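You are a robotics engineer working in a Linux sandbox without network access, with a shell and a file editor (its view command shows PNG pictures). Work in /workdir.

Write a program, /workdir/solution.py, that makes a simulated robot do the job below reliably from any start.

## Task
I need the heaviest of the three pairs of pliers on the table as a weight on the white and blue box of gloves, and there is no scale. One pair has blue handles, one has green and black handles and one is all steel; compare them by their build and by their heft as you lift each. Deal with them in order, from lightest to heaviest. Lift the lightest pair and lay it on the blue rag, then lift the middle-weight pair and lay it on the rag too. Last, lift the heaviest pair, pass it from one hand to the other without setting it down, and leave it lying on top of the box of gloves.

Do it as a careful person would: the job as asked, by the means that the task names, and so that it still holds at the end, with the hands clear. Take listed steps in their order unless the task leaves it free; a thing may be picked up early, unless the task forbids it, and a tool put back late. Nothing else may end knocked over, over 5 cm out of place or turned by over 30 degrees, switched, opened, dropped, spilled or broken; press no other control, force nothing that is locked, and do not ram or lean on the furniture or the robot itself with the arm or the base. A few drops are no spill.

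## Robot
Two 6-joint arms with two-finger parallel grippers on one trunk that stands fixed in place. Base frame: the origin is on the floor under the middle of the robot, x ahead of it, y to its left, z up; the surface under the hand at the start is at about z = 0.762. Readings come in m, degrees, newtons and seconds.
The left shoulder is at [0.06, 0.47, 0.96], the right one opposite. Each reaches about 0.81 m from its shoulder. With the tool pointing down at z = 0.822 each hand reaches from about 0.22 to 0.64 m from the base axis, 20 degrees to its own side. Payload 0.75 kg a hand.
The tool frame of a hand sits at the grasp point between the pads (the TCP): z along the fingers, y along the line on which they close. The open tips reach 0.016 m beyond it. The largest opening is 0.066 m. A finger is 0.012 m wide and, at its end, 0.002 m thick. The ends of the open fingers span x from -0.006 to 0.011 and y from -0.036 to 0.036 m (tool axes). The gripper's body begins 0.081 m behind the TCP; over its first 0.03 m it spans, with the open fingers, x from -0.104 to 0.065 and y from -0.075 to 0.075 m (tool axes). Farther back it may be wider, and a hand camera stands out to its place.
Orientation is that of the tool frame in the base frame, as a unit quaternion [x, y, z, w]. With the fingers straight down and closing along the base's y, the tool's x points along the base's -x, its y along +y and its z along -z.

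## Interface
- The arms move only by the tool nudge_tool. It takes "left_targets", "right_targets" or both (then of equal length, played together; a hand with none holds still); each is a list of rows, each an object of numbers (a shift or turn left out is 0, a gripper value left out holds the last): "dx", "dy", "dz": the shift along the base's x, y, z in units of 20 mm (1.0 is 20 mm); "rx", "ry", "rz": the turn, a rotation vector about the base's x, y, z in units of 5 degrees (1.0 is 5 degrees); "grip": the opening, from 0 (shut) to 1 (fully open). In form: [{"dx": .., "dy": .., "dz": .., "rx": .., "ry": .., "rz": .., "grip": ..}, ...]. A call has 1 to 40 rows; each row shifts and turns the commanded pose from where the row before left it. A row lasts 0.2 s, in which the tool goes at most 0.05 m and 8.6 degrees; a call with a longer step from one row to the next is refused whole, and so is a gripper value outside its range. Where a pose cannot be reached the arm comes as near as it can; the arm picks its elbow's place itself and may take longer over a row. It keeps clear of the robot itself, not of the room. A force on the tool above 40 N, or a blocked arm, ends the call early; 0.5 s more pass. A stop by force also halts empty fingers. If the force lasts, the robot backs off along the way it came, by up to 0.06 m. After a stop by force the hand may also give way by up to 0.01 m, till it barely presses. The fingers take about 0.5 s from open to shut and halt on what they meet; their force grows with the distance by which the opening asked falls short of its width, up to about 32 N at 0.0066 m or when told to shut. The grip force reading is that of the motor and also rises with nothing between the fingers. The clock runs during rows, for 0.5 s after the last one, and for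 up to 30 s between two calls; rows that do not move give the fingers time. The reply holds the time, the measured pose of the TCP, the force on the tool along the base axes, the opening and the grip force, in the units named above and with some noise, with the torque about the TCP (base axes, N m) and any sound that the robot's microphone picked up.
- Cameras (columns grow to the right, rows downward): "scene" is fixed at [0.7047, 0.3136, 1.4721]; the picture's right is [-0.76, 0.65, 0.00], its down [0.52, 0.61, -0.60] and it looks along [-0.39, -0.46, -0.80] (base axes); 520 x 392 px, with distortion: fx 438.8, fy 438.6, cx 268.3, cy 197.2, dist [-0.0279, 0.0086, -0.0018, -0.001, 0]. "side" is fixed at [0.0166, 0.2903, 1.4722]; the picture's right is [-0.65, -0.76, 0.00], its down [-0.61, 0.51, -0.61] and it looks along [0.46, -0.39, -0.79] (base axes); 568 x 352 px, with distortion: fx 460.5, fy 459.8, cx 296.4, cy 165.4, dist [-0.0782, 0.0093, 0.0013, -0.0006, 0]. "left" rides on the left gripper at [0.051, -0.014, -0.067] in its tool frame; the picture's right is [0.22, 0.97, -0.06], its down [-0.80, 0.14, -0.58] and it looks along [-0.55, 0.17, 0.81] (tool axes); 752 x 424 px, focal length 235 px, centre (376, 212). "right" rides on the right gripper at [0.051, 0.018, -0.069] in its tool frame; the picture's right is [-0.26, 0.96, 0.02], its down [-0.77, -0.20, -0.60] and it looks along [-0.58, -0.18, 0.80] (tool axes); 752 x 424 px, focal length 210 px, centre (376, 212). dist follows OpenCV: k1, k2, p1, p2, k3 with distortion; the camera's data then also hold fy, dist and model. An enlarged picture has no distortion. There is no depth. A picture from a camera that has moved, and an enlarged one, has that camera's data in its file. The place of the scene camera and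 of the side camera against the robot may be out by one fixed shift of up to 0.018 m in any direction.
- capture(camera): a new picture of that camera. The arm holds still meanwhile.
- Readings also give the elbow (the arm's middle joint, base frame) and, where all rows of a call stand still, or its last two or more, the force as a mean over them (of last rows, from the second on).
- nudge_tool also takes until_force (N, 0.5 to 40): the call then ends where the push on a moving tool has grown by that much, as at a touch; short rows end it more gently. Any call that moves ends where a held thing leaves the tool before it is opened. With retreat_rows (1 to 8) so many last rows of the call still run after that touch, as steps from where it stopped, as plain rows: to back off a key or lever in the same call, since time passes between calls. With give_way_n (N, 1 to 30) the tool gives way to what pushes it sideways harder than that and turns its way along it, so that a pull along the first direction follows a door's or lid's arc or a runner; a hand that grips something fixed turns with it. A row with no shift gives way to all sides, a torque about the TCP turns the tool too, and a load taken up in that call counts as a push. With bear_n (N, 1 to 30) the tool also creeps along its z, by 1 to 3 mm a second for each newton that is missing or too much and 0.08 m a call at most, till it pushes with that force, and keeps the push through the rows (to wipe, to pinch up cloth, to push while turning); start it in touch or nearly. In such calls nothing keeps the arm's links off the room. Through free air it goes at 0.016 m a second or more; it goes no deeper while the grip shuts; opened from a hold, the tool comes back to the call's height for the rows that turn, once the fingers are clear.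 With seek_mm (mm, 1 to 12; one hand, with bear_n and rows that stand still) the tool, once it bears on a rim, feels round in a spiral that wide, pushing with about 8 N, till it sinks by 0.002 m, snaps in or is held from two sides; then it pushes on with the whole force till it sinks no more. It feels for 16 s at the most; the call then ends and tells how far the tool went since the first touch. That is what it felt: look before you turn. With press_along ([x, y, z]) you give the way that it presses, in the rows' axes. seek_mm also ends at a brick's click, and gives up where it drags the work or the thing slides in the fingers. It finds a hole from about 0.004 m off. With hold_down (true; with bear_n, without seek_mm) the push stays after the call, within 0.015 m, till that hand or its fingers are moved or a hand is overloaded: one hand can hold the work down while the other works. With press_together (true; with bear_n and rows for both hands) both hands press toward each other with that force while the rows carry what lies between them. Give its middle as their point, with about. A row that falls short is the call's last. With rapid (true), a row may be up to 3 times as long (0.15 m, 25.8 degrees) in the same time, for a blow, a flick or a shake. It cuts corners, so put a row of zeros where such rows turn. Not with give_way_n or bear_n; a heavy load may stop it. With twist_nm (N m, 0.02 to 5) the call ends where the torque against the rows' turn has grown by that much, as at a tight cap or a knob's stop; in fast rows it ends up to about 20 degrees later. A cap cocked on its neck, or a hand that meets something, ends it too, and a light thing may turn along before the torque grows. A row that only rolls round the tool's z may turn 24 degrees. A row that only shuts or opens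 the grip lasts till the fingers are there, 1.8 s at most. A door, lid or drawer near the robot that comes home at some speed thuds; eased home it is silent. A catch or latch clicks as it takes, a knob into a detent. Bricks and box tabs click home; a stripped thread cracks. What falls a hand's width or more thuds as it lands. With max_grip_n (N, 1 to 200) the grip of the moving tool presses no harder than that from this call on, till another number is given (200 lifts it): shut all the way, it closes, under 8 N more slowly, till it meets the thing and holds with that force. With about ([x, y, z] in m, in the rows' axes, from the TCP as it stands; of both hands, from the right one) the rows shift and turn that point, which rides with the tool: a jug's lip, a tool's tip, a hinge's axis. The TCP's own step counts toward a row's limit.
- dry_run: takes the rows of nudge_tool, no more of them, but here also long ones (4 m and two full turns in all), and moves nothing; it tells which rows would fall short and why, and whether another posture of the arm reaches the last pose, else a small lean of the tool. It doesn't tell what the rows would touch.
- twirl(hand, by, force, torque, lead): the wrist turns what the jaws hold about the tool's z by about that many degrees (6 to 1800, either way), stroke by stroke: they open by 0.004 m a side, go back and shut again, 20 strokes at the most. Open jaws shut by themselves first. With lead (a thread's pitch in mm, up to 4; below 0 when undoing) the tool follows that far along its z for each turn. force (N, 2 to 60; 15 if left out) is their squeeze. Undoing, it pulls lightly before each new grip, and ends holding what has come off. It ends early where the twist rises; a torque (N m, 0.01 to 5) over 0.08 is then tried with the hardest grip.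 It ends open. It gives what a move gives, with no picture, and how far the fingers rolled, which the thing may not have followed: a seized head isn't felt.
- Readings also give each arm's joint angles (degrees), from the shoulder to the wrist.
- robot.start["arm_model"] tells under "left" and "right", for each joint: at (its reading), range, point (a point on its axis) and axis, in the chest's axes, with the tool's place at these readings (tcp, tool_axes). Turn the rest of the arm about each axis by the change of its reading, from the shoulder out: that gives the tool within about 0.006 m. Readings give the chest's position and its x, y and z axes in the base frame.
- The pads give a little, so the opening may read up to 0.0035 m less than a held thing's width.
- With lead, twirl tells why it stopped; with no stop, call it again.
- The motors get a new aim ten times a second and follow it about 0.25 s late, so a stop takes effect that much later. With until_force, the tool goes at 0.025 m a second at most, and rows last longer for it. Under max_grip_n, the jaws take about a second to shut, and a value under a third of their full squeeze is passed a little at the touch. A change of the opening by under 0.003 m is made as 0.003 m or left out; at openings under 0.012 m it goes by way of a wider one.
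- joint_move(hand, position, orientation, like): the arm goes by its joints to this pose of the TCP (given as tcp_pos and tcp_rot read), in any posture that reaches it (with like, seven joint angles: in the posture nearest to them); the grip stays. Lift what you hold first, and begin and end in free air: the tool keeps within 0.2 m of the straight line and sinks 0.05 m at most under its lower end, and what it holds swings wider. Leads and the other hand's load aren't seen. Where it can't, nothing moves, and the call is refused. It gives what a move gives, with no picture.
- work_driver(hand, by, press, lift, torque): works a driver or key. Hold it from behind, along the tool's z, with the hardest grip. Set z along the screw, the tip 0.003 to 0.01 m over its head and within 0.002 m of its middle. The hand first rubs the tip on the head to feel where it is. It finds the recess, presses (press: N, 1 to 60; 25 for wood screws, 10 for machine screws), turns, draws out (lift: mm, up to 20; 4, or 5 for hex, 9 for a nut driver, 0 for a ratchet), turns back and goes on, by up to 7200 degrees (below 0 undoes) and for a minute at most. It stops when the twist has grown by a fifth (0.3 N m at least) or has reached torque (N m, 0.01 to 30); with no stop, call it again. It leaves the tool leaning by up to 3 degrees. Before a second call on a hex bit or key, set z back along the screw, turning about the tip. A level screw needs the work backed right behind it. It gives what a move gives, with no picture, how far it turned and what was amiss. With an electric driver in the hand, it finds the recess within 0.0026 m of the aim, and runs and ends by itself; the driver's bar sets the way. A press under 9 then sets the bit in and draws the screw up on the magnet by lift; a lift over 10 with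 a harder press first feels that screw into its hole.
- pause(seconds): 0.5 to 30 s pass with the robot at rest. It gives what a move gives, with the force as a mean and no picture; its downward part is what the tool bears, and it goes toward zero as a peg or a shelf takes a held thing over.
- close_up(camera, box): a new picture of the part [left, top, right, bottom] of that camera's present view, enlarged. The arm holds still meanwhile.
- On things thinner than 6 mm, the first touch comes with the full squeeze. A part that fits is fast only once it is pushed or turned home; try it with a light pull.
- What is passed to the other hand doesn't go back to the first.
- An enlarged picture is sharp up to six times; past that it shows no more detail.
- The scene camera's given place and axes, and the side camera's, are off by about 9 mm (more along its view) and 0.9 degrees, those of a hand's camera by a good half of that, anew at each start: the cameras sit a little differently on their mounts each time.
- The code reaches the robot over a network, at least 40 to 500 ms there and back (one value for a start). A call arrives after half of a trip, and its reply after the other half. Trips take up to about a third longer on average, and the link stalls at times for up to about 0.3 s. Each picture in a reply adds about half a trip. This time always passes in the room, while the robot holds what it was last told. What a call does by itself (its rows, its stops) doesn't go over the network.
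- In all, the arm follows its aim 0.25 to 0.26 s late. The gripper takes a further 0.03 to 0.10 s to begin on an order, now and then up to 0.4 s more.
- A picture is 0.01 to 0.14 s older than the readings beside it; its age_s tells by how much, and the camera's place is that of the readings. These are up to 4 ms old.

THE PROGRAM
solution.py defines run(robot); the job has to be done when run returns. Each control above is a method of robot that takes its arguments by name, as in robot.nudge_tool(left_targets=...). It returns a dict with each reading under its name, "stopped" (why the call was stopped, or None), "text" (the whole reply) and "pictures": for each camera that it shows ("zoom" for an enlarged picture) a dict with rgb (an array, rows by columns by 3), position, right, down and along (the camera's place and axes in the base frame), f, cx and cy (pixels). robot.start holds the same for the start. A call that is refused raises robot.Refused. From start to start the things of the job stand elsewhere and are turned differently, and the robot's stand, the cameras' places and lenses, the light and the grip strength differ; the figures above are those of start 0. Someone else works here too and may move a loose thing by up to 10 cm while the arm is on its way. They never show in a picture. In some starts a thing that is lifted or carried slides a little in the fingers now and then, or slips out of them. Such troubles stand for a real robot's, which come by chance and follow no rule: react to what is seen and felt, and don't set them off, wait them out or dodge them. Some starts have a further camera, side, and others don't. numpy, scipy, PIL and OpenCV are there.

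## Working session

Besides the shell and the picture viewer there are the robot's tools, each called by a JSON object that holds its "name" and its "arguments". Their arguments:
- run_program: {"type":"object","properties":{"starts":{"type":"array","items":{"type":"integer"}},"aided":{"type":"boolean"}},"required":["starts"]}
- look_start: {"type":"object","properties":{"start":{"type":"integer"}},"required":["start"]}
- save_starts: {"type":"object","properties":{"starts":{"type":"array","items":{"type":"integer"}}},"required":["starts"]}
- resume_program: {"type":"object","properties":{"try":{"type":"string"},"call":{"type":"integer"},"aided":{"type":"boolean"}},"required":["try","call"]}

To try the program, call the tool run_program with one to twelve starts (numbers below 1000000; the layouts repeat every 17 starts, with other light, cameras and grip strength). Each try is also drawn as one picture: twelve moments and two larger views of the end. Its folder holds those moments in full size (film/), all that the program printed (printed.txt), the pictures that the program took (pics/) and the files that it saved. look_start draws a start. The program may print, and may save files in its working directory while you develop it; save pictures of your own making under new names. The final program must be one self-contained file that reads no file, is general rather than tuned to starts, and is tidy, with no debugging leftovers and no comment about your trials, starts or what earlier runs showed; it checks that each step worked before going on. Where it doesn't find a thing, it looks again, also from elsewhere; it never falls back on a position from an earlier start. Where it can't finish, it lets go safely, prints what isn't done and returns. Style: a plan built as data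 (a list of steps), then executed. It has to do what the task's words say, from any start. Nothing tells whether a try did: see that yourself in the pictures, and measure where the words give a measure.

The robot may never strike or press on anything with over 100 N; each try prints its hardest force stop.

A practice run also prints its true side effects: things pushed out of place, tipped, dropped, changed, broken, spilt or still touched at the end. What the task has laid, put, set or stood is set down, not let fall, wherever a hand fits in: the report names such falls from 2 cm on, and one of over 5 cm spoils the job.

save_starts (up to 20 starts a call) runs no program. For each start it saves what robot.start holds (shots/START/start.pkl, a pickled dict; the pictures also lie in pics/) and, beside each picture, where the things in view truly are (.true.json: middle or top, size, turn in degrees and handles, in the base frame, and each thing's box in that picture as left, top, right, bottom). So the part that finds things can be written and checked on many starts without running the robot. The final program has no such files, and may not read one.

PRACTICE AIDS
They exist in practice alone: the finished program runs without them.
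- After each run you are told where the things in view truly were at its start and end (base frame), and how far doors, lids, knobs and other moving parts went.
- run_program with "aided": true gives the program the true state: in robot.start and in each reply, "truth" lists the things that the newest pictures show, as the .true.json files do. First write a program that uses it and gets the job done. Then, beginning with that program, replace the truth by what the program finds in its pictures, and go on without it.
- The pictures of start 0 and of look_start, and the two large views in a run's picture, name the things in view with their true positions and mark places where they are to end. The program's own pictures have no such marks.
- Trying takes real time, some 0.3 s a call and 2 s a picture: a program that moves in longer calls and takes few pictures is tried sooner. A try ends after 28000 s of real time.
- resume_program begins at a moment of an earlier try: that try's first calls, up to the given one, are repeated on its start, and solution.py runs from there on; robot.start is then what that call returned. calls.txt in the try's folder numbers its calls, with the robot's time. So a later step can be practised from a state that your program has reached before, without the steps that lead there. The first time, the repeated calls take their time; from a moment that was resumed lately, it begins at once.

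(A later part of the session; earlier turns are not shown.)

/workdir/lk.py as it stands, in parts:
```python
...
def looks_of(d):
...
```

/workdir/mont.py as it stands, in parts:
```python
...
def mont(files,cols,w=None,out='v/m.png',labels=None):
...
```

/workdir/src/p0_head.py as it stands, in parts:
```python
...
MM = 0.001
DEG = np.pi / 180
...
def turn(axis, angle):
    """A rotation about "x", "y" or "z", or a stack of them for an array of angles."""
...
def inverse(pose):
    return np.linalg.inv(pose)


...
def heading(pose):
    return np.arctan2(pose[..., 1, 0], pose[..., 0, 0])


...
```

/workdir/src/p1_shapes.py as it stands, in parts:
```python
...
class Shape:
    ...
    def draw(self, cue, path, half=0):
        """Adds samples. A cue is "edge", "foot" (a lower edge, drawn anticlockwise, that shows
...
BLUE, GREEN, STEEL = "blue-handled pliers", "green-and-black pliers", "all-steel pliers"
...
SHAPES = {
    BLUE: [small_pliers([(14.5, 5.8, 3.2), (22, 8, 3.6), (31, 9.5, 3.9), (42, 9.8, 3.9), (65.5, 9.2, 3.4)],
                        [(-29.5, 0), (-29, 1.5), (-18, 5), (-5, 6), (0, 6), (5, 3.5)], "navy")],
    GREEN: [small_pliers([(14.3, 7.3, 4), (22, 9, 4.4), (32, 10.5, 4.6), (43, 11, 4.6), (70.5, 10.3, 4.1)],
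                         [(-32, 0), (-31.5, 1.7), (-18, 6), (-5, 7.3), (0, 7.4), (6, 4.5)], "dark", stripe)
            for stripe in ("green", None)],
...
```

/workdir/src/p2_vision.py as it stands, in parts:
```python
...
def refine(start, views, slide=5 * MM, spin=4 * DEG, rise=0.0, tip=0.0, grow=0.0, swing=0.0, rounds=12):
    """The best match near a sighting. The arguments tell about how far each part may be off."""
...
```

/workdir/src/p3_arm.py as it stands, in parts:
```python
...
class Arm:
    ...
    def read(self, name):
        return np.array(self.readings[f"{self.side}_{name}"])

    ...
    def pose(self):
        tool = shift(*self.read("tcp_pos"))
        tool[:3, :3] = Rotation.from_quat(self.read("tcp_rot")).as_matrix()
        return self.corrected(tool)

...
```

```bash
cd /workdir && cat src/p5_choice.py
```

```text
# ---------------------------------------------------------------- how to take and where to lay

HOVER = 0.08
LEANS = np.array([0, -12, 12, -22, 22, -30, 30, -37, 37, 43]) * DEG


@dataclass
class Grip:
    """A way to hold pliers, in their frame: the hand's pose as it closes, and once they sit square in it."""
    entry: np.ndarray
    pose: np.ndarray
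    width: float
    opening: float
    half: int
    cost: float


def grips(thing, world, spares=(24, 10), cants=(0, -10, 10, -18, 18), deeper=0.0):
    """Ways to take the pliers from above. A lean along the handle or a cant across it gives reach and room."""
    found, balls = [], thing.balls()
    for hold, flip, lean, cant in product(thing.shape.holds, (0, np.pi), LEANS, np.array(cants) * DEG):
        width = hold.width * thing.size
        if width * abs(np.sin(cant)) > 0.36 * thing.thickness:
            continue
        middle = (turn("z", hold.half * thing.hinge / 2)
                  @ shift(hold.x * thing.size, hold.y * thing.size, thing.thickness / 2) @ turn("z", hold.way + flip))
        depth = (thing.thickness / 2 - 5.5 * MM * abs(np.sin(lean)) + deeper) / np.cos(lean)
        for spare in spares:
            opening = width + spare * MM + (hold.half == 0) * hold.x * thing.hinge
            lost_depth = opening / 2 * abs(np.sin(cant))
            hand = turn("y", -lean) @ DOWN @ shift(z=depth - lost_depth / np.cos(lean))
            entry = middle @ turn("x", cant) @ hand
            cost = hold.cost + ((lean / DEG + 8) / 35) ** 2 + lost_depth / (3 * MM) + (max(spares) - spare) / 18
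            for tried in world.tried_grips:
                cost += 3 * ramp(length(entry[:3, 3] - tried[:3, 3]), 0.02, 0)
            if hold.half:
                fingers = placed(entry, hand_balls(opening)[:2 * len(FINGER_BALLS)])
                cost += shortfall(gap_between(fingers, balls[thing.shape.ball_halves != hold.half]), 0.005, 0)
            if cost < np.inf and opening <= FULL_OPENING:
                found.append(Grip(entry, middle @ hand, width, opening, hold.half, cost))
    return found


def strain(arm, poses, openings, world, name):
    """The cost of coming down to each pose to take or leave the named pliers."""
    cost = 2 * shortfall(np.minimum(arm.leeway(poses), arm.leeway(poses @ shift(z=-HOVER))), 22 * DEG, 1 * DEG)
    fit = np.isfinite(cost)
    poses, farther = poses[fit], poses[fit]
    farther[:, :2, 3] += 0.02 * unit(poses[:, :2, 3] - arm.linkage.shoulder[:2])
    balls = arm.balls(poses, np.broadcast_to(openings, cost.shape)[fit])
    fingers, body = np.split(balls, [2 * len(FINGER_BALLS)], 1)
    floor = poses[:, 2, 3].min(initial=np.inf) - world.table
    cost[fit] += (2 * ramp(arm.leeway(farther), 0, -15 * DEG)
                  + 2 * shortfall(world.room(balls, mind_box=floor < 0.04), 0.04, 0.008)
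                  + shortfall(world.room(arm.balls(poses @ shift(z=-HOVER), FULL_OPENING)), 0.045, 0.012)
                  + shortfall(world.height(body) - floor, 0.03, 0.006)
                  + 4 * shortfall(world.room_among_pliers(fingers, name), 0.008, -0.005)
                  + 7 * ramp(world.room_beside_rag(fingers, poses), 0.012, -0.002) ** 2)
    return cost


def layings(thing, places):
    """Poses on a plane with the middle of the pliers at each of the places, turned every way."""
    x, y, way = np.reshape([(*place, way * DEG) for place in places for way in range(0, 360, 12)], (-1, 3)).T
    return shift(x, y) @ turn("z", way) @ shift(*-thing.own_middle()[:2])


def spots_on(support, world, name, thing):
    """Poses in which the pliers could lie on the rag or on the box, and their costs."""
    under = world.things[support]
    spread = (30, 30) if support == RAG else (54, 15)
    poses = layings(thing, product(*(np.linspace(-reach, reach, 7) * MM for reach in spread)))
    balls = placed(poses, thing.balls())
    margin = (HALF_SIDES[support] * under.size - abs(balls[..., :2]) - balls[..., 3:]).min((1, 2))
    if support == RAG:
        room_for_another = (length(balls[..., :2]) - balls[..., 3]).min(1)
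        cost = 3 * shortfall(margin, 0.026, 0) + ramp(room_for_another, 0.014, 0)
    else:
        off_centre = carry(poses, thing.own_middle()[None])[:, 0, :2] / (0.07, 0.02)
        cost = 1.5 * shortfall(margin, 0.012, -0.03) + length(off_centre) ** 2
    top = under.pose @ shift(z=under.thickness)
    cost += 3 * shortfall(world.room_among_pliers(placed(top, balls), name), 0.025, 0.002)
    best = np.argsort(cost)[:min(np.isfinite(cost).sum(), 600)]
    return top @ poses[best], cost[best]


def spots_on_table(bare, next_arms, world, name, thing):
    """Poses in which the pliers could lie on the bare table, for one of next_arms to take; and their costs."""
    poses = shift(z=world.table) @ layings(thing, bare.places())
    balls = placed(poses, thing.balls())
    cost = 2 * shortfall(bare.margin(balls), 0.025, 0.003) + shortfall(world.room(balls), 0.05, 0.02)
    if next_arms:
        nearest = np.min([length(poses[:, :2, 3] - arm.linkage.shoulder[:2]) for arm in next_arms], 0)
        best = np.argsort(cost + 15 * np.maximum(nearest, 0.55))[:min(np.isfinite(cost).sum(), 1200)]
        poses, cost = poses[best], cost[best]
        cost += np.min([grip.cost + strain(arm, poses @ grip.entry, grip.opening, world, name) for arm in next_arms
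                        for grip in grips(thing, world, cants=(0,))], 0)
    best = np.argsort(cost)[:min(np.isfinite(cost).sum(), 1200)]
    return poses[best], cost[best]


def best_spot(arm, grip_pose, width, spots, world, name):
    """The cost and the pose of the hand for the spot that suits an arm and a grip best."""
    poses, cost = spots
    cost = cost + strain(arm, poses @ grip_pose, width + 12 * MM, world, name)
    return (cost.min(), poses[cost.argmin()] @ grip_pose) if np.isfinite(cost).any() else (np.inf, None)


def takes(arms, world, name):
    """The ways in which the arms can lift the pliers, as (cost, arm, grip), the cheapest first."""
    thing = world.things[name]
    options = grips(thing, world)
    poses = thing.pose @ np.reshape([grip.entry for grip in options], (-1, 4, 4))
    found = []
    for arm in arms:
        costs = strain(arm, poses, [grip.opening for grip in options], world, name)
        found += [(cost + grip.cost, arm, grip) for cost, grip in zip(costs, options) if cost < np.inf]
    return sorted(found, key=itemgetter(0))


def choose_take(arms, world, name, spots):
    """The arm and grip that lift the pliers and lay them at one of the spots with the least strain; or None."""
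    least, best = np.inf, None
    for cost, arm, grip in takes(arms, world, name):
        if cost + spots[1].min(initial=np.inf) >= least:
            break
        cost += best_spot(arm, grip.pose, grip.width, spots, world, name)[0]
        if cost < least:
            least, best = cost, (arm, grip)
    print('   take', name, round(least, 2), best and (best[0].side, describe(best[1])))  # DEV
    return best


def meeting(giver, load, taker, grip, world):
    """The cost and the giver's pose for the best place where the taker can get a grip on the giver's load:
    low, over free table within reach of both, with the jaws down so that the loose half falls open."""
    handle_angles = {-grip.half: 35 * DEG + load.hinge, grip.half: 35 * DEG}
    load = load.hinged(0.0, grip.half)
    facing = load.from_behind().pose @ grip.pose
    homes = np.array([home[:2] for home in world.homes])

    def costs_and_poses(guesses):
        x, y, z, way, pitch, roll = guesses.T
        pliers = shift(x, y, world.table + z) @ turn("z", way) @ turn("y", pitch) @ turn("z", roll)
        poses = pliers @ shift(*-load.own_middle()) @ inverse(load.pose)
        away = np.min([length(guesses[:, :2] - home) for home in (*homes, homes.mean(0))], 0)
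        cost = 4 * z + 5 * away + 3 * length(guesses[:, :2] - homes.mean(0))
        for half, weight in ((-grip.half, 4), (grip.half, 1)):
            opening_pull = pliers[:, 2, :2] @ (np.sin(handle_angles[half]), -np.cos(handle_angles[half]) * half)
            cost += weight * np.maximum(0, 0.45 - opening_pull)
        for arm, pose in ((giver, poses), (taker, poses @ facing)):
            cost += 8 * np.maximum(0, length(guesses[:, :2] - arm.linkage.shoulder[:2]) - 0.62)
            for stand in (pose, pose @ shift(z=-HOVER)):
                balls = arm.balls(stand, FULL_OPENING)
                room = np.minimum(world.room(balls), world.height(balls) - 0.02)
                cost += 4 * np.maximum(0, 1 - arm.leeway(stand) / (30 * DEG)) ** 2
                cost += 4 * np.maximum(0, 1 - room / 0.07) ** 2
        return cost, poses

    random = np.random.default_rng(0)
    towards_giver = np.pi / 2 * np.sign(giver.linkage.shoulder[1])
    doubt = np.array([0.06, 0.1, 0.05, 0.4, 0.4, 0.7])
    guesses = random.normal((*homes.mean(0), 0.22, towards_giver, np.pi / 2, np.pi), doubt, (400, 6))
    for scale in (0.6, 0.4, 0.3, 0.2, 0.1):
        best = guesses[np.argsort(costs_and_poses(guesses)[0])[:10]]
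        guesses = np.r_[best, random.normal(np.repeat(best, 12, 0), scale * doubt)]
    cost, poses = costs_and_poses(guesses)
    return (cost.min() if cost.min() < 9 else np.inf), poses[cost.argmin()]


def second_grips(taker, thing, world, name, support):
    """The grips from behind with which the taker can lay the pliers, as (cost, grip), the cheapest first."""
    thing = thing.from_behind()
    spots = spots_on(support, world, name, thing)
    found = [(grip.cost + best_spot(taker, grip.pose, grip.width, spots, world, name)[0], grip)
             for grip in grips(thing, world, spares=(20,), cants=(0,), deeper=4 * MM) if grip.cost < 3]
    return sorted((option for option in found if option[0] < np.inf), key=itemgetter(0))


def partners(load, hold, options):
    """Those of the second grips that take the free half of a load and stay clear of the holding hand.
    Seen from behind, the free half has the same sign as the held one."""
    options = [(cost, grip) for cost, grip in options if grip.half == hold.half]
    poses = load.from_behind().pose @ np.reshape([grip.pose for _, grip in options], (-1, 4, 4))
    apart = gap_between(placed(poses, hand_balls([grip.opening for _, grip in options])), hand_balls(hold.width))
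    found = [(cost + 2 * shortfall(gap, 0.018, 0.007), grip) for (cost, grip), gap in zip(options, apart)]
    return sorted((option for option in found if option[0] < np.inf), key=itemgetter(0))


def choose_meeting(giver, taker, world, name, support):
    """The giver's pose and the taker's grip for the best handover of the giver's load; or None."""
    opened = giver.load.hinged(0.0, giver.hold.half)
    least, best = np.inf, None
    for cost, grip in partners(opened, giver.hold, second_grips(taker, opened, world, name, support))[:16]:
        more, pose = meeting(giver, giver.load, taker, grip, world)
        if cost + more < least:
            least, best = cost + more, (pose, grip)
    print('   meeting', round(least, 2), best and (best[0][:3, 3], best[0][:3, 2], describe(best[1])))  # DEV
    return best


def choose_take_to_pass(arms, world, name, support):
    """The arm and grip that lift the pliers so that the other arm can take and lay them, or None;
    and the arms whose partner can reach the support."""
    thing = replace(world.things[name], hinge=0.0)
    pairs, givers = [], []
    for giver, taker in (arms, arms[::-1]):
        seconds = second_grips(taker, thing, world, name, support)
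        if seconds:
            givers.append(giver)
            for cost, _, first in takes([giver], world, name)[:80]:
                load = replace(thing, pose=inverse(first.pose))
                pairs += [(cost + 1.3 * more, giver, first, load, taker, second)
                          for more, second in partners(load, first, seconds)[:3]]
    least, best = np.inf, None
    for number, (cost, giver, first, load, taker, second) in enumerate(sorted(pairs, key=itemgetter(0))):
        if number > (30 if best else 120):
            break
        cost += meeting(giver, load, taker, second, world)[0]
        if cost < least:
            least, best = cost, (giver, first)
    print('   take', name, round(least, 2), best and (best[0].side, describe(best[1])))  # DEV
    return best, givers
```

```bash
cd /workdir && sed -n 1,260p src/p6_job.py
```

```text
# ---------------------------------------------------------------- the steps

SEARCH_OFFSETS = [(0, 0), (0.17, 0), (-0.08, -0.2), (-0.08, 0.2), (0.14, -0.27), (0.14, 0.27)]
LOOKOUTS = np.array([(0, 0, -HOVER), (0, 0.07, -0.11), (0, -0.07, -0.11), (0.06, 0, -0.13)])
HEFT_DOUBT = 2.0  # newtons that the friction in the joints may feign


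class Job:
    """The robot with what it knows. The steps of the plan can be repeated after a mishap: each one first
    makes up for what is no longer so, such as pliers that have slipped out of the hand."""

    def __init__(self, robot):
        readings, pictures = dict(robot.start), robot.start["pictures"]
        self.arms = [Arm(robot, side, readings) for side in ("left", "right")]
        self.cameras = [FixedCamera(robot, name) for name in ("scene", "side") if name in pictures]
        self.windows = {arm: arm.view(pictures[arm.side], shift()) for arm in self.arms}
        self.world = World(table=0.762)
        self.overviews = {}
        self.lookouts = []
        self.order = []
        self.hefts = {}
        self.carried = None
        self.taker = None

    def other(self, arm):
        return self.arms[1 - self.arms.index(arm)]

    def nearest_first(self, spot):
        return sorted(self.arms, key=lambda arm: length(arm.linkage.shoulder - spot))

    @property
    def holder(self):
        return next((arm for arm in self.arms if arm.load), None)

    def go(self, arm, goal, floor=0.045):
        arm.follow(route(arm, goal, self.world, self.other(arm), floor))
        arm.settle(goal)

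    def park(self, arm):
        rest = shift(0.3, 0.95 * arm.linkage.shoulder[1], self.world.table + 0.27) @ DOWN
        if length(step_between(arm.pose, rest)[:3]) > 0.04:
            self.go(arm, rest, floor=0.13)

    # ---- finding things

    def look_from_above(self, arm, spot, heights, floor):
        """Takes a hand to a new place from which it sees a spot; tells whether there is one."""
        pose, cost = viewpoint(arm, self.windows[arm], spot, 0.14, heights, self.world, self.lookouts[-6:])
        print('   viewpoint', arm.side, cost)  # DEV
        if cost < 9:
            self.park(self.other(arm))
            self.go(arm, pose, floor)
            self.lookouts.append(pose[:3, 3])
        return cost < 9

    def looks(self, spot):
        """Ever new views around a spot, with their centres: by the fixed cameras, then by the hands."""
        for offset in SEARCH_OFFSETS:
            centre = np.r_[spot[:2] + offset, self.world.table]
            yield from ((view, centre) for camera in self.cameras if (view := camera.view_of(centre, 0.2)))
            for arm in self.nearest_first(centre):
                if self.look_from_above(arm, centre, (0.27,) if not self.order else (0.2, 0.27), floor=0.15):
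                    if not arm.load:
                        arm.grip(FULL_OPENING)
                    yield arm.view(), centre

    def locate(self, *names):
        """Looks for those of the things that are missing. The more views show nothing better,
        the sooner a less than clear sighting is believed."""
        world = self.world
        while wanted := [name for name in names if name in world.missing]:
            best = dict.fromkeys(world.missing, (0, None))
            for count, (view, centre) in enumerate(self.looks(world.missing[wanted[0]])):
                for name in list(world.missing):
                    credit, seen = best[name] = max(best[name], world.find(name, view, centre), key=itemgetter(0))
                    if credit > max(GOOD_MATCH, CLEAR_MATCH - 0.08 * (count + 1)):
                        world.note(name, seen)
                if wanted[0] not in world.missing:
                    break
            else:
                raise Trouble(f"found no {wanted[0]}")

    def glimpse_rag(self):
        """About where the rag lies."""
        table = self.world.table
        spots = [rough_rag(camera.whole_view(), table) for camera in self.cameras]
        spots += [rough_rag(arm.view(), table) for arm in self.arms]
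        more = (rough_rag(view, table) for view, _ in self.looks(np.array([0.42, 0, table])))
        spots = [spot for spot in spots if spot] or list(islice(filter(None, more), 1))
        if not spots:
            raise Trouble(f"found no {RAG}")
        return min(np.array(spots), key=lambda spot: length(spots - spot).sum())

    def calibrate(self, arm, spot):
        """Finds the errors of an arm's readings from three views of the rag."""
        world = self.world
        arm.error[:] = 0
        self.look_from_above(arm, spot, (0.27,), floor=0.2)
        pose, shots = arm.pose, [(arm.picture(), arm.angles_for(arm.pose))]
        inward = unit((arm.linkage.shoulder - pose[:3, 3]) * (1, 1, 0))
        for aside in (0.06, -0.06):
            self.go(arm, shift(*(0.045 * inward + aside * np.cross(UP, inward))) @ pose, floor=0.2)
            shots.append((arm.picture(), arm.angles_for(arm.pose)))

        def views():
            return [arm.view(picture, arm.pose_for(angles)) for picture, angles in shots]

        arm.find_fingers([picture for picture, _ in shots])
        arm.error[3:], level = true_lean(views(), spot[2])
        seen = find_on_plane(RAG, views(), (*spot[:2], level - SHAPES[RAG][0].level), 0.15)
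        if not seen or abs(level - spot[2]) > 0.05 or length(arm.error[3:]) > 11 * DEG:
            arm.error[:] = 0
            raise Trouble(f"the {arm.side} hand got no good views of the {RAG}")
        known = world.things.setdefault(RAG, seen)
        world.table = known.pose[2, 3]
        arm.error[:3] = known.pose[:3, 3] - seen.pose[:3, 3]
        if length(arm.error[:2]) > 0.035:
            arm.error[:2] = 0
            world.note(RAG, seen.moved(shift(*arm.error[:3])))
        self.overviews[arm] = views()
        print('calibrated', arm.side, arm.error / np.repeat([MM, DEG], 3), world.table)  # DEV

    def survey(self):
        """Calibrates the arms and the cameras on the rag and finds all things."""
        world, spot = self.world, self.glimpse_rag()
        for arm in self.arms:
            if arm not in self.overviews:
                self.calibrate(arm, spot)
                self.lookouts.clear()
        for arm in self.arms:
            self.park(arm)
        self.cameras.sort(key=lambda camera: not camera.align(RAG, world.things[RAG]))
        overviews = [*self.overviews.values(), *([camera.whole_view()] for camera in self.cameras)]
        rag_foot = world.missing[BOX] = world.things[RAG].pose[:3, 3]
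        box = surest([seen for views in overviews if (seen := find_on_plane(BOX, views, rag_foot, 0.5))], 0.7)
        if box:
            world.note(BOX, box)
        self.locate(BOX)
        centre = (rag_foot + world.things[BOX].pose[:3, 3]) / 2
        world.find_bystanders(sum(overviews, []), centre)
        world.missing.update(dict.fromkeys(PLIERS, centre))
        self.locate(*PLIERS)
        world.homes = [world.things[name].middle for name in PLIERS]

    def rank(self):
        """Orders the pliers by their build, from the least bulk to the most."""
        self.order = sorted(PLIERS, key=lambda name: (self.world.things[name].balls()[:, 3] ** 3).sum())
        print("From lightest to heaviest by build:", ", ".join(self.order))

    # ---- handling things

    def sight(self, arm, thing, aim, tip=0.0):
        """Looks for a thing from above a pose in its frame, and from beside that if it does not show."""
        for number, stand in enumerate(thing.pose @ aim @ shift(*LOOKOUTS.T)):
            balls = arm.balls(stand, arm.opening)
            if number == 0 or min(arm.leeway(stand), self.world.room(balls), self.world.height(balls)) > 0.04:
                self.go(arm, stand)
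                if seen := find_near(thing, arm.view(), tip):
                    return seen
        return None

    def close_in(self, arm, thing, aim, tip=0.0):
        """Brings a hand to just short of a pose in a thing's frame, by sight. Returns the thing as last seen."""
        for _ in range(3):
            if not thing or arm.leeway(thing.pose @ aim) < 0:
                break
            goal = thing.pose @ aim @ shift(z=-0.032)
            if length(step_between(arm.pose, goal)[:3]) < 0.012:
                break
            if length((inverse(goal) @ arm.pose)[:2, 3]) > 0.03:
                self.go(arm, thing.pose @ aim @ shift(z=-HOVER))
            arm.engaged = True
            arm.settle(goal, within=4 * MM, pace=0.6)
            view = arm.view()
            seen = find_near(thing, view, tip)
            if seen or not arm.load or refine(thing, [view], rounds=0).shown > 0.35:
                thing = seen
        return thing

    def register(self, arm, name, seen):
        """Notes a thing that a hand has seen. A small shift of it is put down to the arm's readings."""
        offset = self.world.things[name].middle - seen.middle
        unmoved = seen.lies_like(self.world.things[name])
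        offset[:2] *= unmoved
        arm.error[:3] += offset
        self.world.note(name, seen.moved(shift(*offset)))
        if name == RAG and not unmoved:
            self.world.doubt(*PLIERS)
        print('   error', arm.side, arm.error[:3] / MM)  # DEV
        return unmoved

    def approach(self, arm, name, aim):
        """Closes in on a thing that lies on the table. Returns the aim in the base frame."""
        world = self.world
        seen = self.sight(arm, world.things[name], aim)
        if seen and seen.lies_like(world.things[name]):
            seen = self.close_in(arm, seen, aim)
        if not seen:
            world.refute(name)
        if not seen or not self.register(arm, name, seen):
            raise Trouble(f"the {name} did not show in the expected place")
        goal = world.things[name].pose @ aim
        if arm.leeway(goal) < 0:
            raise Trouble(f"the {name} lay just beyond the reach of the {arm.side} hand")
        return goal

    def clasp(self, arm, thing, grip):
        """Shuts the fingers and checks that the pliers are between them."""
        arm.grip(0)
        print('   clasp', arm.opening, round(grip.width, 4), arm.read('gripper_force'))  # DEV
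        if not 0.65 * grip.width - 1 * MM < arm.opening < grip.width + 7 * MM:
            raise Trouble(f"the fingers shut to {arm.opening / MM:.0f} mm instead of {grip.width / MM:.0f} mm")
        arm.load, arm.hold = replace(thing, pose=inverse(grip.pose), hinge=thing.hinge * abs(grip.half)), grip

    def pick(self, name, arm, grip):
        """Takes pliers up and feels their heft."""
        world = self.world
        self.park(self.other(arm))
        arm.grip(FULL_OPENING)
        hover = world.things[name].pose @ grip.entry @ shift(z=-HOVER)
        self.go(arm, hover)
        empty = None if name in self.hefts else arm.heft()
        goal = self.approach(arm, name, grip.entry)
        thing = world.things[name]
        world.doubt(name)
        world.tried_grips.append(grip.entry)
        arm.grip(grip.opening)
        if not arm.feel_down(goal, thing.thickness + 4 * MM):
            raise Trouble(f"the fingers did not meet the table beside the {name}")
        if world.inside(RAG, goal[:3, 3]) > -0.01:
            arm.lift_off()
        self.clasp(arm, thing, grip)
        self.carried = name
        del world.things[name], world.missing[name]
        arm.glide(shift(z=0.02) @ arm.pose @ shift(z=-0.01), pace=0.4)
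        arm.back_off(0.02)
        arm.settle(hover, pace=0.5)
        world.tried_grips.clear()
        if empty is not None:
            self.compare_heft(name, arm.heft() - empty)

    def compare_heft(self, name, heft):
        """Holds the heft of the pliers against that of the lighter-built ones lifted before."""
        agrees = all(heft > earlier - HEFT_DOUBT for earlier in self.hefts.values())
        self.hefts[name] = heft
        print(f"Heft of the {name}: about {heft:.1f} N, which {'fits' if agrees else 'does not fit'} their build.")

    def review_load(self, arm):
        """Sees how the pliers sit in the fingers; tells whether they have shifted there."""
        load = arm.load.moved(arm.pose)
        seen = find_in_hand(load, arm.view(with_load=True), arm.pose, arm.hold.half) or load
        turned = length(step_between(load.pose, seen.pose)[3:]) + abs(seen.hinge - load.hinge) / 2
        shifted = length(seen.middle - load.middle) > 7 * MM or turned > 10 * DEG
        if shifted:
            arm.load = seen.moved(inverse(arm.pose))
        return shifted

    def place_for(self, arm, spots):
        """The pose in which a hand leaves its load at the best of the spots: as it sits in the fingers,
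        or else as it was taken, so that the support presses it square again."""
```

```bash
cd /workdir && sed -n 261,500p src/p6_job.py; cat dev_tail.py build.sh; cat lk.py t18.py
```

```text
        for grip_pose in (inverse(arm.load.pose), arm.hold.pose):
            pose = best_spot(arm, grip_pose, arm.hold.width, spots, self.world, self.carried)[1]
            if pose is not None:
                return pose
        raise Trouble(f"the {arm.side} hand reaches no place for the {self.carried}")

    def carry_over(self, arm, spots_for):
        """Takes the load to above the best spot for it, and returns the hand's pose for leaving it there."""
        self.review_load(arm)
        for _ in range(3):
            goal = self.place_for(arm, spots_for(arm.load))
            self.park(self.other(arm))
            self.go(arm, goal @ shift(z=-HOVER))
            if not self.review_load(arm):
                break
        return goal

    def release(self, arm, goal):
        """Lowers the pliers until they rest, lets go and backs off."""
        arm.engaged = True
        if not arm.feel_down(goal, 14 * MM):
            self.world.doubt(RAG, BOX)
            raise Trouble(f"the {self.carried} met no support at the expected height")
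        self.world.note(self.carried, arm.load.moved(arm.pose).laid_flat(arm.pose[2, 3]))
        arm.load = None
        arm.grip(arm.opening + 12 * MM)
        arm.back_off(HOVER)
        arm.grip(FULL_OPENING)

    def confirm(self, arm, name, support=None):
        """Sees where pliers that a hand has just left really lie."""
        world, picture = self.world, arm.picture()
        for thing in filter(None, (support, name)):
            seen = find_near(world.things[thing], arm.view(picture))
            if not seen:
                world.doubt(thing, name)
                break
            if thing == support:
                self.register(arm, support, seen)
            else:
                world.note(name, seen)
        self.locate(name, support)

    def free_spots(self, name, next_arms):
        """Maps the bare table. Returns a function that gives the spots on it for the pliers."""
        rag = self.world.things[RAG]
        for arm in self.arms:
            self.park(arm)
        views = [camera.whole_view() for camera in self.cameras]
        views += [arm.view() for arm in self.arms if self.look_from_above(arm, rag.middle + (0.1, 0, 0), (0.3,), 0.15)]
        np.save('bare.npy', BareTable(views, rag.pose).margins)  # DEV
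        return partial(spots_on_table, BareTable(views, rag.pose), next_arms, self.world, name)

    def set_down(self, arm, spots_for):
        """Lays the load on the bare table."""
        self.release(arm, self.carry_over(arm, spots_for))
        self.confirm(arm, self.carried)

    def bring_within_reach(self, name, arms):
        """Shifts pliers to a place on the table from which one of the arms can take them."""
        spots_for = self.free_spots(name, arms)
        choice = choose_take(self.arms, self.world, name, spots_for(self.world.things[name]))
        if not choice:
            raise Trouble(f"no hand can take the {name} where they are to go")
        print(f"Shifting the {name} on the table, to where the next hand can reach them.")
        self.pick(name, *choice)
        self.set_down(choice[0], spots_for)

    def lift_with(self, arms, name, support):
        """Lifts pliers if one of the arms can take them to the support; tells whether they are in hand."""
        if not self.holder:
            world = self.world
            self.locate(name, support)
            if choice := choose_take(arms, world, name, spots_on(support, world, name, world.things[name])):
                self.pick(name, *choice)
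        return bool(self.holder)

    def lift(self, rank, support):
        """Lifts pliers with a hand that can lay them on the support."""
        name = self.order[rank]
        if not self.lift_with(self.arms, name, support):
            self.bring_within_reach(name, self.nearest_first(self.world.things[support].middle)[:1])
            if not self.lift_with(self.arms, name, support):
                raise Trouble(f"no hand can take the {name} to the {support}")

    def lift_to_pass(self, rank, support):
        """Lifts pliers with a hand whose partner can take them over and lay them on the support."""
        name, shifted = self.order[rank], False
        while not self.holder:
            self.locate(name, support)
            choice, givers = choose_take_to_pass(self.arms, self.world, name, support)
            if choice:
                self.pick(name, *choice)
            elif shifted or not givers:
                raise Trouble(f"no hand can take the {name} so as to pass them on")
            else:
                self.bring_within_reach(name, givers)
                shifted = True

    def hold_out(self, giver, support):
        """Holds the pliers out to the other hand, wide open. Returns the grip for that hand."""
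        taker = self.other(giver)
        self.review_load(giver)
        for _ in range(3):
            choice = choose_meeting(giver, taker, self.world, self.carried, support)
            if not choice:
                break
            self.park(taker)
            self.go(giver, choice[0])
            self.review_load(giver)
            if giver.load.hinge > -10 * DEG and partners(giver.load, giver.hold, [(0, choice[1])]):
                return choice[1]
        self.set_down(giver, self.free_spots(self.carried, [giver]))
        raise Trouble("the hands could not meet with this grip")

    def hand_over(self, rank, support):
        """One hand holds the pliers up by a handle; the other takes the other handle from behind."""
        if self.taker:
            return
        self.lift_to_pass(rank, support)
        giver, taker = self.holder, self.other(self.holder)
        grip = self.hold_out(giver, support)
        taker.grip(FULL_OPENING)
        seen = self.sight(taker, giver.load.from_behind().moved(giver.pose), grip.pose, tip=4 * DEG)
        seen = self.close_in(taker, seen, grip.pose, tip=4 * DEG)
        self.world.tried_grips.append(grip.entry)
        if not seen or seen.hinge < -12 * DEG or taker.leeway(seen.pose @ grip.pose) < 0:
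            raise Trouble(f"the {taker.side} hand did not see the free handle within its reach")
        seen = seen.hinged(0.0, grip.half)
        taker.grip(grip.opening)
        taker.settle(seen.pose @ grip.pose @ shift(z=-0.027), within=3 * MM, tries=6, pace=0.3)
        taker.settle(seen.pose @ grip.pose, within=2.5 * MM, tries=4, pace=0.3)
        self.clasp(taker, seen, grip)
        self.world.tried_grips.clear()
        self.taker, giver.load, giver.engaged, taker.engaged = taker, None, True, False
        giver.grip(giver.opening + 14 * MM)
        giver.back_off(HOVER)

    def regain(self, rank, support):
        """Gets pliers back into the hand that is to lay them, should it have lost them."""
        if rank != HEAVIEST:
            self.lift(rank, support)
        elif not (self.taker and self.lift_with([self.taker], self.order[rank], support)):
            self.taker = None
            self.hand_over(rank, support)

    def lay(self, rank, support):
        """Lays the pliers on the support and sees that they stay there."""
        self.regain(rank, support)
        name, world, arm = self.order[rank], self.world, self.holder
        self.locate(support)
        goal = self.carry_over(arm, partial(spots_on, support, world, name))
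        self.release(arm, self.approach(arm, support, inverse(world.things[support].pose) @ goal))
        self.confirm(arm, name, support)
        if not world.rests_on(name, support):
            raise Trouble(f"the {name} did not come to lie on the {support}")

    def finish(self, *supports):
        """Takes the hands away and checks that each pair still lies on its support."""
        for arm in self.arms:
            self.park(arm)
        self.world.doubt(*self.order, *supports)
        self.locate(*self.order, *supports)
        for rank, support in enumerate(supports):
            if not self.world.rests_on(self.order[rank], support):
                self.lay(rank, support)
                raise Trouble(f"the {self.order[rank]} had to be laid on the {support} again")

    def recover(self):
        """After a mishap: sees what the hands still hold, and draws back those that are close to something."""
        for arm in self.arms:
            with suppress(Trouble):
                arm.send([{}])
            if arm.lost_at is not None:
                self.world.doubt(*PLIERS)
                self.world.missing[self.carried], arm.lost_at = arm.lost_at, None
        for arm in self.arms:
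            if arm.engaged:
                if not arm.load:
                    arm.grip(arm.opening + 14 * MM)
                arm.back_off(0.06)

    def give_up(self):
        """Lays down what a hand still holds and takes the hands clear, as far as that can be done."""
        with suppress(Trouble):
            self.recover()
        with suppress(Trouble):
            if arm := self.holder:
                self.set_down(arm, self.free_spots(self.carried, [arm]))
        for arm in self.arms:
            with suppress(Trouble):
                self.park(arm)


LIGHTEST, MIDDLE, HEAVIEST = range(3)
ATTEMPTS = 8
PLAN = [
    ("find the things", Job.survey),
    ("compare the pliers by their build", Job.rank),
    ("lift the lightest pliers", Job.lift, LIGHTEST, RAG),
    ("lay the lightest pliers on the rag", Job.lay, LIGHTEST, RAG),
    ("lift the middle-weight pliers", Job.lift, MIDDLE, RAG),
    ("lay the middle-weight pliers on the rag", Job.lay, MIDDLE, RAG),
    ("lift the heaviest pliers", Job.lift_to_pass, HEAVIEST, BOX),
    ("pass the heaviest pliers to the other hand", Job.hand_over, HEAVIEST, BOX),
    ("lay the heaviest pliers on the box of gloves", Job.lay, HEAVIEST, BOX),
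    ("take the hands clear and check the result", Job.finish, RAG, RAG, BOX),
]


def run(robot):
    job = Job(robot)
    for number, (text, action, *arguments) in enumerate(PLAN):
        for attempt in range(ATTEMPTS):
            try:
                if attempt:
                    job.recover()
                action(job, *arguments)
                print(f"Done: {text}.")
                break
            except Trouble as trouble:
                print(f"While trying to {text}: {trouble}.")
        else:
            job.give_up()
            print("Not done:", "; ".join(step[0] for step in PLAN[number:]) + ".")
            return


def describe(g):
    return 'at %.0f,%.0f lean %.0f cant %.0f half %d spare %.0f camx %.1f' % (*g.pose[:2, 3] * 1000, np.degrees(np.arcsin(-g.pose[2, 0])), np.degrees(np.arcsin(g.entry[2, 1])), g.half, (g.opening - g.width) * 1000, g.pose[0, 0])
LOOKS = []
def note_look(view, like, seen, hand):
    def pack(s):
        return s and (next((n, v.index(s.shape)) for n, v in SHAPES.items() if s.shape in v), s.pose, s.size, s.hinge, s.match, s.shown)
    LOOKS.append((len(CALLS) - 1, view.pose, np.packbits(view.clear > 0), pack(like), pack(seen), hand))
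    print('   look', pack(like)[0], seen and (np.round(np.r_[carry(inverse(like.pose), seen.middle[None])[0] - like.own_middle(), step_between(shift(), inverse(like.pose) @ seen.pose)[3:]] / np.repeat([MM, DEG], 3), 1), 'hinge %.0f m %.2f sh %.2f' % (seen.hinge / DEG, seen.match, seen.shown)))

_near, _inhand = find_near, find_in_hand
def find_near(like, view, tip=0.0):
    seen = _near(like, view, tip); note_look(view, like, seen, None); return seen
def find_in_hand(like, view, hand, half):
    seen = _inhand(like, view, hand, half); note_look(view, like, seen, hand); return seen

_run = run
def run(robot):
    import pickle, time
    np.set_printoptions(precision=4, suppress=True, linewidth=200)
    log = []
    class Spy:
        start = robot.start
        Refused = robot.Refused
        def __getattr__(self, name):
            def call(**kw):
                try:
                    reply = getattr(robot, name)(**kw)
                except robot.Refused as e:
                    log.append((name, kw, str(e))); raise
                log.append((name, kw, reply))
                return reply
            return call
    globals()['CALLS'] = log
    out = open('dev.txt', 'w')
    import builtins
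    globals()['print'] = lambda *a, **k: builtins.print(f'[{len(log)}]', *a, file=out, flush=True)
    t0 = time.time()
    try:
        _run(Spy())
    finally:
        print('real s', round(time.time() - t0), 'cpu', round(time.process_time()))
        pickle.dump(LOOKS, open('looks.pkl', 'wb'))
        pickle.dump((robot.start, log), open('log.pkl', 'wb'))
#!/bin/bash
cd /workdir
if [ "$1" = final ]; then cat src/p*.py | grep -v '# DEV$' > solution.py; else cat src/p*.py dev_tail.py > solution.py; fi
python3 -c "import runpy; runpy.run_path('solution.py')" && wc -l solution.py
exec(open('/workdir/off.py').read())
def looks_of(d):
    st,log=pickle.load(open(d+'/log.pkl','rb'));out=[]
    for i,pose,clear,like,seen,hand in pickle.load(open(d+'/looks.pkl','rb')):
        while log[i][0] not in('capture','close_up'): i-=1
        p=list(log[i][2]['pictures'].values())[0];v=View(p,pose)
        v.clear=np.unpackbits(clear)[:v.clear.size].reshape(v.clear.shape).astype('f4')
        un=lambda s:s and Sighting(SHAPES[s[0][0]][s[0][1]],*s[1:])
        out.append((i,v,un(like),un(seen),hand,like[0][0]))
    return st,log,out
if __name__=='__main__':
    st,log,L=looks_of(sys.argv[1]);ims=[];labs=[]
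    sel=eval(sys.argv[2]) if len(sys.argv)>2 else None
    for i,v,like,seen,hand,n in L:
        if sel and i not in sel: continue
        im=draw(v,[seen or like],1);im[cv2.morphologyEx(v.clear,cv2.MORPH_GRADIENT,np.ones((2,2)))>0]=(0,255,255)
        s=seen or like;u,w=v.project(carry(s.pose,swung(s.shape.points,s.shape.halves,s.hinge)*s.size)[s.shape.cues=='edge'])
        for a,b in zip(u,w):
            if abs(a)<1e4 and abs(b)<1e4: cv2.circle(im,(int(a),int(b)),1,(0,0,255) if seen else (255,0,255),-1)
        ims.append(im);labs.append(f'{i} '+('%.2f %.2f'%(seen.match,seen.shown) if seen else 'none'))
    mont(ims,3 if len(ims)>4 else 2,600 if len(ims)>4 else None,'v/m.png',labs)
exec(open('/workdir/lk.py').read().split("if __name__")[0])
ims=[];labs=[]
for d,sel in (('runs/011_start19',{188:-1,193:None,196:-1,228:-1,249:None}),('runs/011_start23',{226:-1,244:None,166:None})):
    st,log,L=looks_of(d)
    for i,v,like,seen,hand,n in L:
        if i not in sel or n not in PLIERS: continue
        t=time.time()
        s=find_in_hand(like,v,hand,sel[i]) if sel[i] else find_near(like,v,tip=4*DEG*(i==193))
        print(d,i,s and (s.hinge/DEG,s.match,s.shown),time.time()-t, 'gravity in pliers frame',-(s or like).pose[2,:3])
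        ims.append(draw(v,[s or like],2)[::1]);labs.append(f'{i} '+('%.2f %.0f'%(s.match,s.hinge/DEG) if s else 'none'))
mont(ims,3,600,'v/m.png',labs)
```

```bash
cd /workdir && cat off.py lk2.py ed.py sm.sh sh.sh; ./sh.sh 013 58 0 200 'settle|heft|cands' | grep -n -i -E 'steel|look|take|While' | head -60
```

```text
import glob
exec(''.join(open(f).read() for f in sorted(glob.glob('/workdir/src/p*.py'))))
import pickle,os,time,types,json,sys
from mont import mont
np.set_printoptions(precision=2,suppress=True,linewidth=220)
TN={BLUE:'small blue pliers',GREEN:'green handled pliers',STEEL:'multitool pliers',BOX:'box of nitrile gloves',RAG:'blue rag'}
HN={BLUE:'small blue pliers handle',GREEN:'green handled pliers handle',STEEL:'multitool handle'}
def truth_of(st,log,upto=None):
    T={t['name']:t for t in st.get('truth',[])}
    for n,k,r in log[:upto]:
        if isinstance(r,dict):
            for t in r.get('truth',[]) or []: T[t['name']]=t
    return T
def true_xy(T,name):
    if name in HN:
        return np.array(T[HN[name]]['pivot']) if HN[name] in T else None
    return np.array(T[TN[name]]['centre'])
def shots_of(st,log):
    rd=dict(st);out=[]
    for i,(n,k,r) in enumerate(log):
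        if n=='capture': out.append((i,k['camera'],r['pictures'][k['camera']],dict(rd)))
        elif isinstance(r,dict) and 'left_tcp_pos' in r: rd.update(r)
    return out
def draw(view,sightings,scale=1,crop=None,pad=30):
    im=np.clip(view.image[...,::-1]*220,0,255).astype(np.uint8)
    im=cv2.resize(im,None,fx=scale,fy=scale,interpolation=cv2.INTER_CUBIC)
    al=[]
    for s in sightings:
        e=np.array([base_cue(c)=='edge' and c!='foot' for c in s.shape.cues])
        P=carry(s.pose,swung(s.shape.points,s.shape.halves,s.hinge)*s.size)[e]
        u,v=view.project(P);u=(u+.5)*scale-.5;v=(v+.5)*scale-.5
        al.append(np.c_[u,v])
        for a,b in zip(u,v):
            if abs(a)<1e4 and abs(b)<1e4: cv2.circle(im,(int(round(a)),int(round(b))),1 if scale>1 else 0,(0,0,255),-1)
    if crop and al:
        al=np.concatenate(al);c=(al.max(0)+al.min(0))/2;h=int((al.max(0)-al.min(0)).max()/2+pad)
        h=min(h,900)
        im=cv2.resize(cv2.getRectSubPix(im,(2*h,2*h),tuple(map(float,c))),(crop,crop),interpolation=cv2.INTER_AREA)
    return im
def true_world(s,face=0):
    T={t['name']:t for k in (s,s+17) for f in glob.glob(f'/workdir/shots/{k}/pics/*.true.json') for t in json.load(open(f))['things']}
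    for f in glob.glob('/workdir/v/c*.pkl'):
        if int(os.path.basename(f)[1:-4])%17==s: T={**pickle.load(open(f,'rb'))[1],**T}
    st=pickle.load(open(f'/workdir/shots/{s}/start.pkl','rb'));rd=dict(st)
    arms=[Arm(types.SimpleNamespace(start=st),k,rd) for k in('left','right')]
    w=World(T[TN[BOX]]['foot_top_z'][0]);z=w.table
    b=T[TN[BOX]];w.things[BOX]=Sighting(SHAPES[BOX][0],shift(*b['centre'][:2],z)@turn('z',b['yaw']*DEG))
    r=T[TN[RAG]];d=np.subtract(r['corners'][1],r['corners'][0]);w.things[RAG]=Sighting(SHAPES[RAG][0],shift(*r['centre'][:2],z)@turn('z',np.arctan2(d[1],d[0])))
    for n in PLIERS:
        t=T[TN[n]];yaw=(t['yaw']+5*(n==STEEL))*DEG
        p=T[HN[n]]['pivot'] if HN[n] in T else carry(shift(*t['centre'])@turn('z',yaw),np.array([(-.02,-.02,0) if n==STEEL else (-.02,.004,0)]))[0]
        w.things[n]=Sighting(SHAPES[n][face if n==STEEL else 0],shift(*p[:2],z)@turn('z',yaw));w.homes.append(w.things[n].middle)
    for k,n in enumerate(('cleaner spray','jar lid')):
        if n in T: w.bystanders+=[replace(p,pose=shift(*T[n]['centre'][:2],z)@turn('z',(T[n]['yaw']+180)*DEG)@shift(-.008*(k==0))@p.pose) for p in (SPRAY_BOTTLE,JAR)[k].solids]
    return w,arms,T
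def describe(g):
    return 'at %.0f,%.0f lean %.0f cant %.0f half %d spare %.0f camx %.1f' % (*g.pose[:2, 3] * 1000, np.degrees(np.arcsin(-g.pose[2, 0])), np.degrees(np.arcsin(g.entry[2, 1])), g.half, (g.opening - g.width) * 1000, g.pose[0, 0])
exec(open('/workdir/lk.py').read().split("if __name__")[0])
ims=[];labs=[]
for a in sys.argv[1:]:
    d,sel=a.split(':');sel=eval('['+sel+']');d=glob.glob('runs/'+d.replace('_','_start'))[0]
    st,log,L=looks_of(d);done=set()
    for i,v,like,seen,hand,n in L:
        if i+1 not in sel: continue
        done.add(i+1)
        im=draw(v,[],1);im[cv2.morphologyEx(v.clear,cv2.MORPH_GRADIENT,np.ones((2,2)))>0]=(0,255,255)
        s=seen or like;u,w=v.project(carry(s.pose,swung(s.shape.points,s.shape.halves,s.hinge)*s.size)[s.shape.cues=='edge'])
        for a,b in zip(u,w):
            if abs(a)<1e4 and abs(b)<1e4: cv2.circle(im,(int(a),int(b)),1,(0,0,255) if seen else (255,0,255),-1)
        ims.append(im);labs.append(f'{d[14:]}:{i+1} '+('%.2f %.2f'%(seen.match,seen.shown) if seen else 'none'))
    for i in sel:
        if i not in done and log[i-1][2].get('pictures'):
            for k,p in log[i-1][2]['pictures'].items():
                ims.append(cv2.resize(np.ascontiguousarray(p['rgb'][...,::-1]),(752,424)));labs.append(f'{d[14:]}:{i} {k}')
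mont(ims,3 if len(ims)>4 else 2,560 if len(ims)>4 else None,'v/m.png',labs)
def sub(f,a,b,n=1):
    f='/workdir/src/'+{0:'p0_head',1:'p1_shapes',2:'p2_vision',3:'p3_arm',4:'p4_world',5:'p5_choice',6:'p6_job'}[f]+'.py'
    s=open(f).read(); assert a in s,(f,a); open(f,'w').write(s.replace(a,b,n))
def between(f,a,b,new):
    f='/workdir/src/'+{0:'p0_head',1:'p1_shapes',2:'p2_vision',3:'p3_arm',4:'p4_world',5:'p5_choice',6:'p6_job'}[f]+'.py'
    s=open(f).read(); i=s.index(a); j=s.index(b,i) if b else len(s); open(f,'w').write(s[:i]+new+s[j:])
#!/bin/bash
for d in runs/$1*; do echo "== $d: $(grep Heft $d/dev.txt | sed 's/.*about //; s/ N, which//; s/ their build.//; s/ fits//' | tr '\n' ' ') $(grep 'real s' $d/dev.txt)"; grep 'While\|Not done\|Shifting' $d/dev.txt | sed 's/While trying to //' | cut -c1-170; done
#!/bin/bash
awk -F'[][]' -v a=$3 -v b=$4 '$2>=a && $2<=b' runs/$1_start$2/dev.txt | grep -v "heft\|${5:-settle}" | cut -c1-200; echo
31:[33]    find all-steel pliers 0.55 [0.3122 0.0031 0.7711]
33:[34]    find all-steel pliers 0.55 [0.3121 0.003  0.7712]
36:[35]    find all-steel pliers 0.62 [0.2953 0.0237 0.7707]
37:[36]    find all-steel pliers 0.55 [0.3126 0.0046 0.771 ]
38:[37]    find all-steel pliers 0.69 [0.2951 0.0178 0.7706]
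41:[40]    find all-steel pliers 0.74 [0.6029 0.1402 0.7706]
42:[40]    note all-steel pliers [0.612  0.1075 0.7629] 98 size 0.953 hinge 0 m 0.85 sh 0.73
44:[40] From lightest to heaviest by build: blue-handled pliers, green-and-black pliers, all-steel pliers
46:[40]    take blue-handled pliers 0.06 ('left', 'at 31,-0 lean -12 cant 0 half 0 spare 24 camx 1.0')
49:[49]    look ('blue-handled pliers', 0) (array([ 3.9, -7.3,  0.8,  0. ,  0. , -1.4]), 'hinge 0 m 1.09 sh 1.00')
51:[51]    look ('blue-handled pliers', 0) (array([ 0.4, -1.3, -0.4,  0. ,  0. , -0.1]), 'hinge 0 m 1.08 sh 1.00')
62:[71]    look ('blue-handled pliers', 0) (array([-0. , -0.3,  1.4, -0.4, -3.4,  0.4]), 'hinge 0 m 1.01 sh 0.85')
65:[76]    look ('blue-handled pliers', 0) (array([-0.5, -0.3,  1.4, -0.7, -3.2,  0.1]), 'hinge 0 m 1.02 sh 0.84')
67:[78]    look ('blue rag', 0) (array([ 1.8, -2.9,  4.3,  0. ,  0. , -5.2]), 'hinge 0 m 1.14 sh 0.31')
69:[81]    look ('blue rag', 0) (array([-0.3, -1.6, -0.7,  0. ,  0. ,  0.6]), 'hinge 0 m 1.14 sh 0.29')
76:[98]    look ('blue rag', 0) (array([4.1, 0.4, 1.9, 0. , 0. , 1.5]), 'hinge 0 m 1.06 sh 0.55')
79:[98]    look ('blue-handled pliers', 0) (array([-6.6, -2.2, -2.8,  0. ,  0. , -1.9]), 'hinge 1 m 1.02 sh 1.00')
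83:[98]    take green-and-black pliers 0.03 ('left', 'at 30,0 lean -12 cant 0 half 0 spare 24 camx -1.0')
86:[107]    look ('green-and-black pliers', 0) (array([ 2.4,  7. , -8.4,  0. ,  0. , -1.3]), 'hinge 0 m 1.09 sh 0.98')
88:[109]    look ('green-and-black pliers', 0) (array([-1.9,  1.3,  4.5,  0. ,  0. ,  0.6]), 'hinge 0 m 1.07 sh 0.95')
99:[130]    look ('green-and-black pliers', 0) (array([ 0.6,  1.4,  1.2,  5. , -1.4, -1.1]), 'hinge 0 m 0.96 sh 0.73')
102:[134]    look ('green-and-black pliers', 0) (array([ 1. ,  1.7,  0.2,  5.7, -2.7, -1.3]), 'hinge 0 m 0.96 sh 0.75')
104:[136]    look ('blue rag', 0) (array([ 2.5, -6.9,  3.4,  0. ,  0. , -0.3]), 'hinge 0 m 0.97 sh 0.28')
107:[139]    look ('blue rag', 0) (array([ 1.6, -1.5,  1.2,  0. ,  0. ,  6.9]), 'hinge 0 m 0.95 sh 0.22')
115:[157]    look ('blue rag', 0) (array([ 4.8,  1.8, -3.6,  0. ,  0. , -6.4]), 'hinge 0 m 0.92 sh 0.47')
118:[157]    look ('green-and-black pliers', 0) (array([ 6.6,  1.5,  1.5,  0. ,  0. , -5.6]), 'hinge 0 m 0.96 sh 0.98')
122:[157]    take all-steel pliers 5.68 ('left', 'at 21,21 lean 22 cant 18 half 1 spare 24 camx 0.7')
126:[165]    look ('all-steel pliers', 1) (array([ 1.3, -3.8,  4.4,  0. ,  0. , -0.8]), 'hinge 0 m 0.91 sh 0.96')
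129:[168]    look ('all-steel pliers', 1) (array([ 0.1, -4.4, -3.6,  0. ,  0. , -0.6]), 'hinge 0 m 0.94 sh 0.90')
130:[168]    note all-steel pliers [0.6112 0.1073 0.7629] 96 size 0.953 hinge 0 m 0.94 sh 0.90
137:[189] Heft of the all-steel pliers: about 2.8 N, which fits their build.
140:[190]    look ('all-steel pliers', 1) (array([14.4, 10.6, -1.9,  5.4, -9.9,  7.3]), 'hinge -15 m 0.79 sh 0.50')
144:[194]    look ('all-steel pliers', 1) (array([ 2.2,  6.4,  6.7,  1.2,  4.2, -0.6]), 'hinge -16 m 0.85 sh 0.42')
148:[196]    look ('all-steel pliers', 1) (array([ 4.5,  2.9, -0.7,  5.8, -5.3,  3.8]), 'hinge -17 m 0.99 sh 0.47')
152:[198]    look ('all-steel pliers', 1) (array([ 1.2,  0.7, -2. ,  5.2, -5.6,  4.6]), 'hinge -18 m 1.00 sh 0.48')
```

```bash
cd /workdir && cat > t20.py <<'E'
exec(open('/workdir/lk.py').read().split("if __name__")[0])
ims=[];labs=[]
for d,sel in (('runs/013_start58',(164,167)),('runs/012_start46',(214,))):
    st,log,L=looks_of(d)
    for i,v,like,seen,hand,n in L:
        if i not in sel or n!=STEEL: continue
        print(d,i,'like size',like.size,SHAPES[STEEL].index(like.shape),seen and (SHAPES[STEEL].index(seen.shape),seen.match))
        for face in SHAPES[STEEL]:
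            res=[]
            for way in (-8,0,8):
                g=replace(seen or like,shape=face,pose=(seen or like).pose@turn('z',way*DEG))
                for share in (1,.5,.3):
                    g=refine(g,[v],slide=4*MM*share,spin=4*DEG*share,rise=6*MM*share,swing=4*DEG,rounds=16)
                res.append(g);print('  ',SHAPES[STEEL].index(face),way,round(g.match,3),round(g.hinge/DEG),(inverse(like.pose)@g.pose)[:3,3]/MM,heading(inverse(like.pose)@g.pose)/DEG)
            g=max(res,key=lambda s:s.match)
            ims.append(draw(v,[g],3,crop=600));labs.append('%d %.2f'%(i,g.match))
mont(ims,2,600,'v/m.png',labs)
E
python3 t20.py
```

```text
runs/013_start58 164 like size 0.952722355407199 1 (1, np.float64(0.906863950003744))
   0 -8 1.08 -2 [ 1.1  -1.11  4.41] -5.53482834007046
   0 0 1.079 -2 [ 1.1  -1.12  4.4 ] -5.544874087787983
   0 8 1.08 -2 [ 1.1  -1.13  4.39] -5.541419039469408
   1 -8 0.907 0 [ 1.21 -3.36  4.42] -0.7671063352313171
   1 0 0.907 0 [ 1.23 -3.33  4.44] -0.7552998346268528
   1 8 0.907 0 [ 1.18 -3.4   4.36] -0.7860139953297258
runs/013_start58 167 like size 0.952722355407199 1 (1, np.float64(0.9440179035620329))
   0 -8 1.118 -2 [-0.75  1.22 -1.9 ] -5.432107355845318
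   0 0 1.076 -1 [-2.36 -4.   -5.16] -4.494923766658086
   0 8 1.076 -1 [-2.22 -3.85 -5.05] -4.572145060393189
   1 -8 0.943 0 [ 0.07 -4.11 -3.65] -0.5697196258883033
   1 0 0.945 0 [ 0.08 -4.12 -3.64] -0.5803229682840144
   1 8 0.944 0 [ 0.07 -4.1  -3.63] -0.5846589684099531
runs/012_start46 214 like size 0.9477995013067149 1 (0, np.float64(1.2453105587320141))
   0 -8 1.245 0 [-8.37 20.19 22.13] -6.987991991142664
   0 0 1.245 0 [-8.37 20.19 22.1 ] -6.988213398070733
   0 8 1.246 0 [-8.36 20.19 22.12] -6.992298499557815
   1 -8 0.841 0 [-7.53 16.33 24.42] -2.4427037389609887
   1 0 0.843 0 [-8.04 15.3  23.64] -1.5033331102417633
   1 8 0.842 0 [-7.53 16.33 24.44] -2.439061653744519
```

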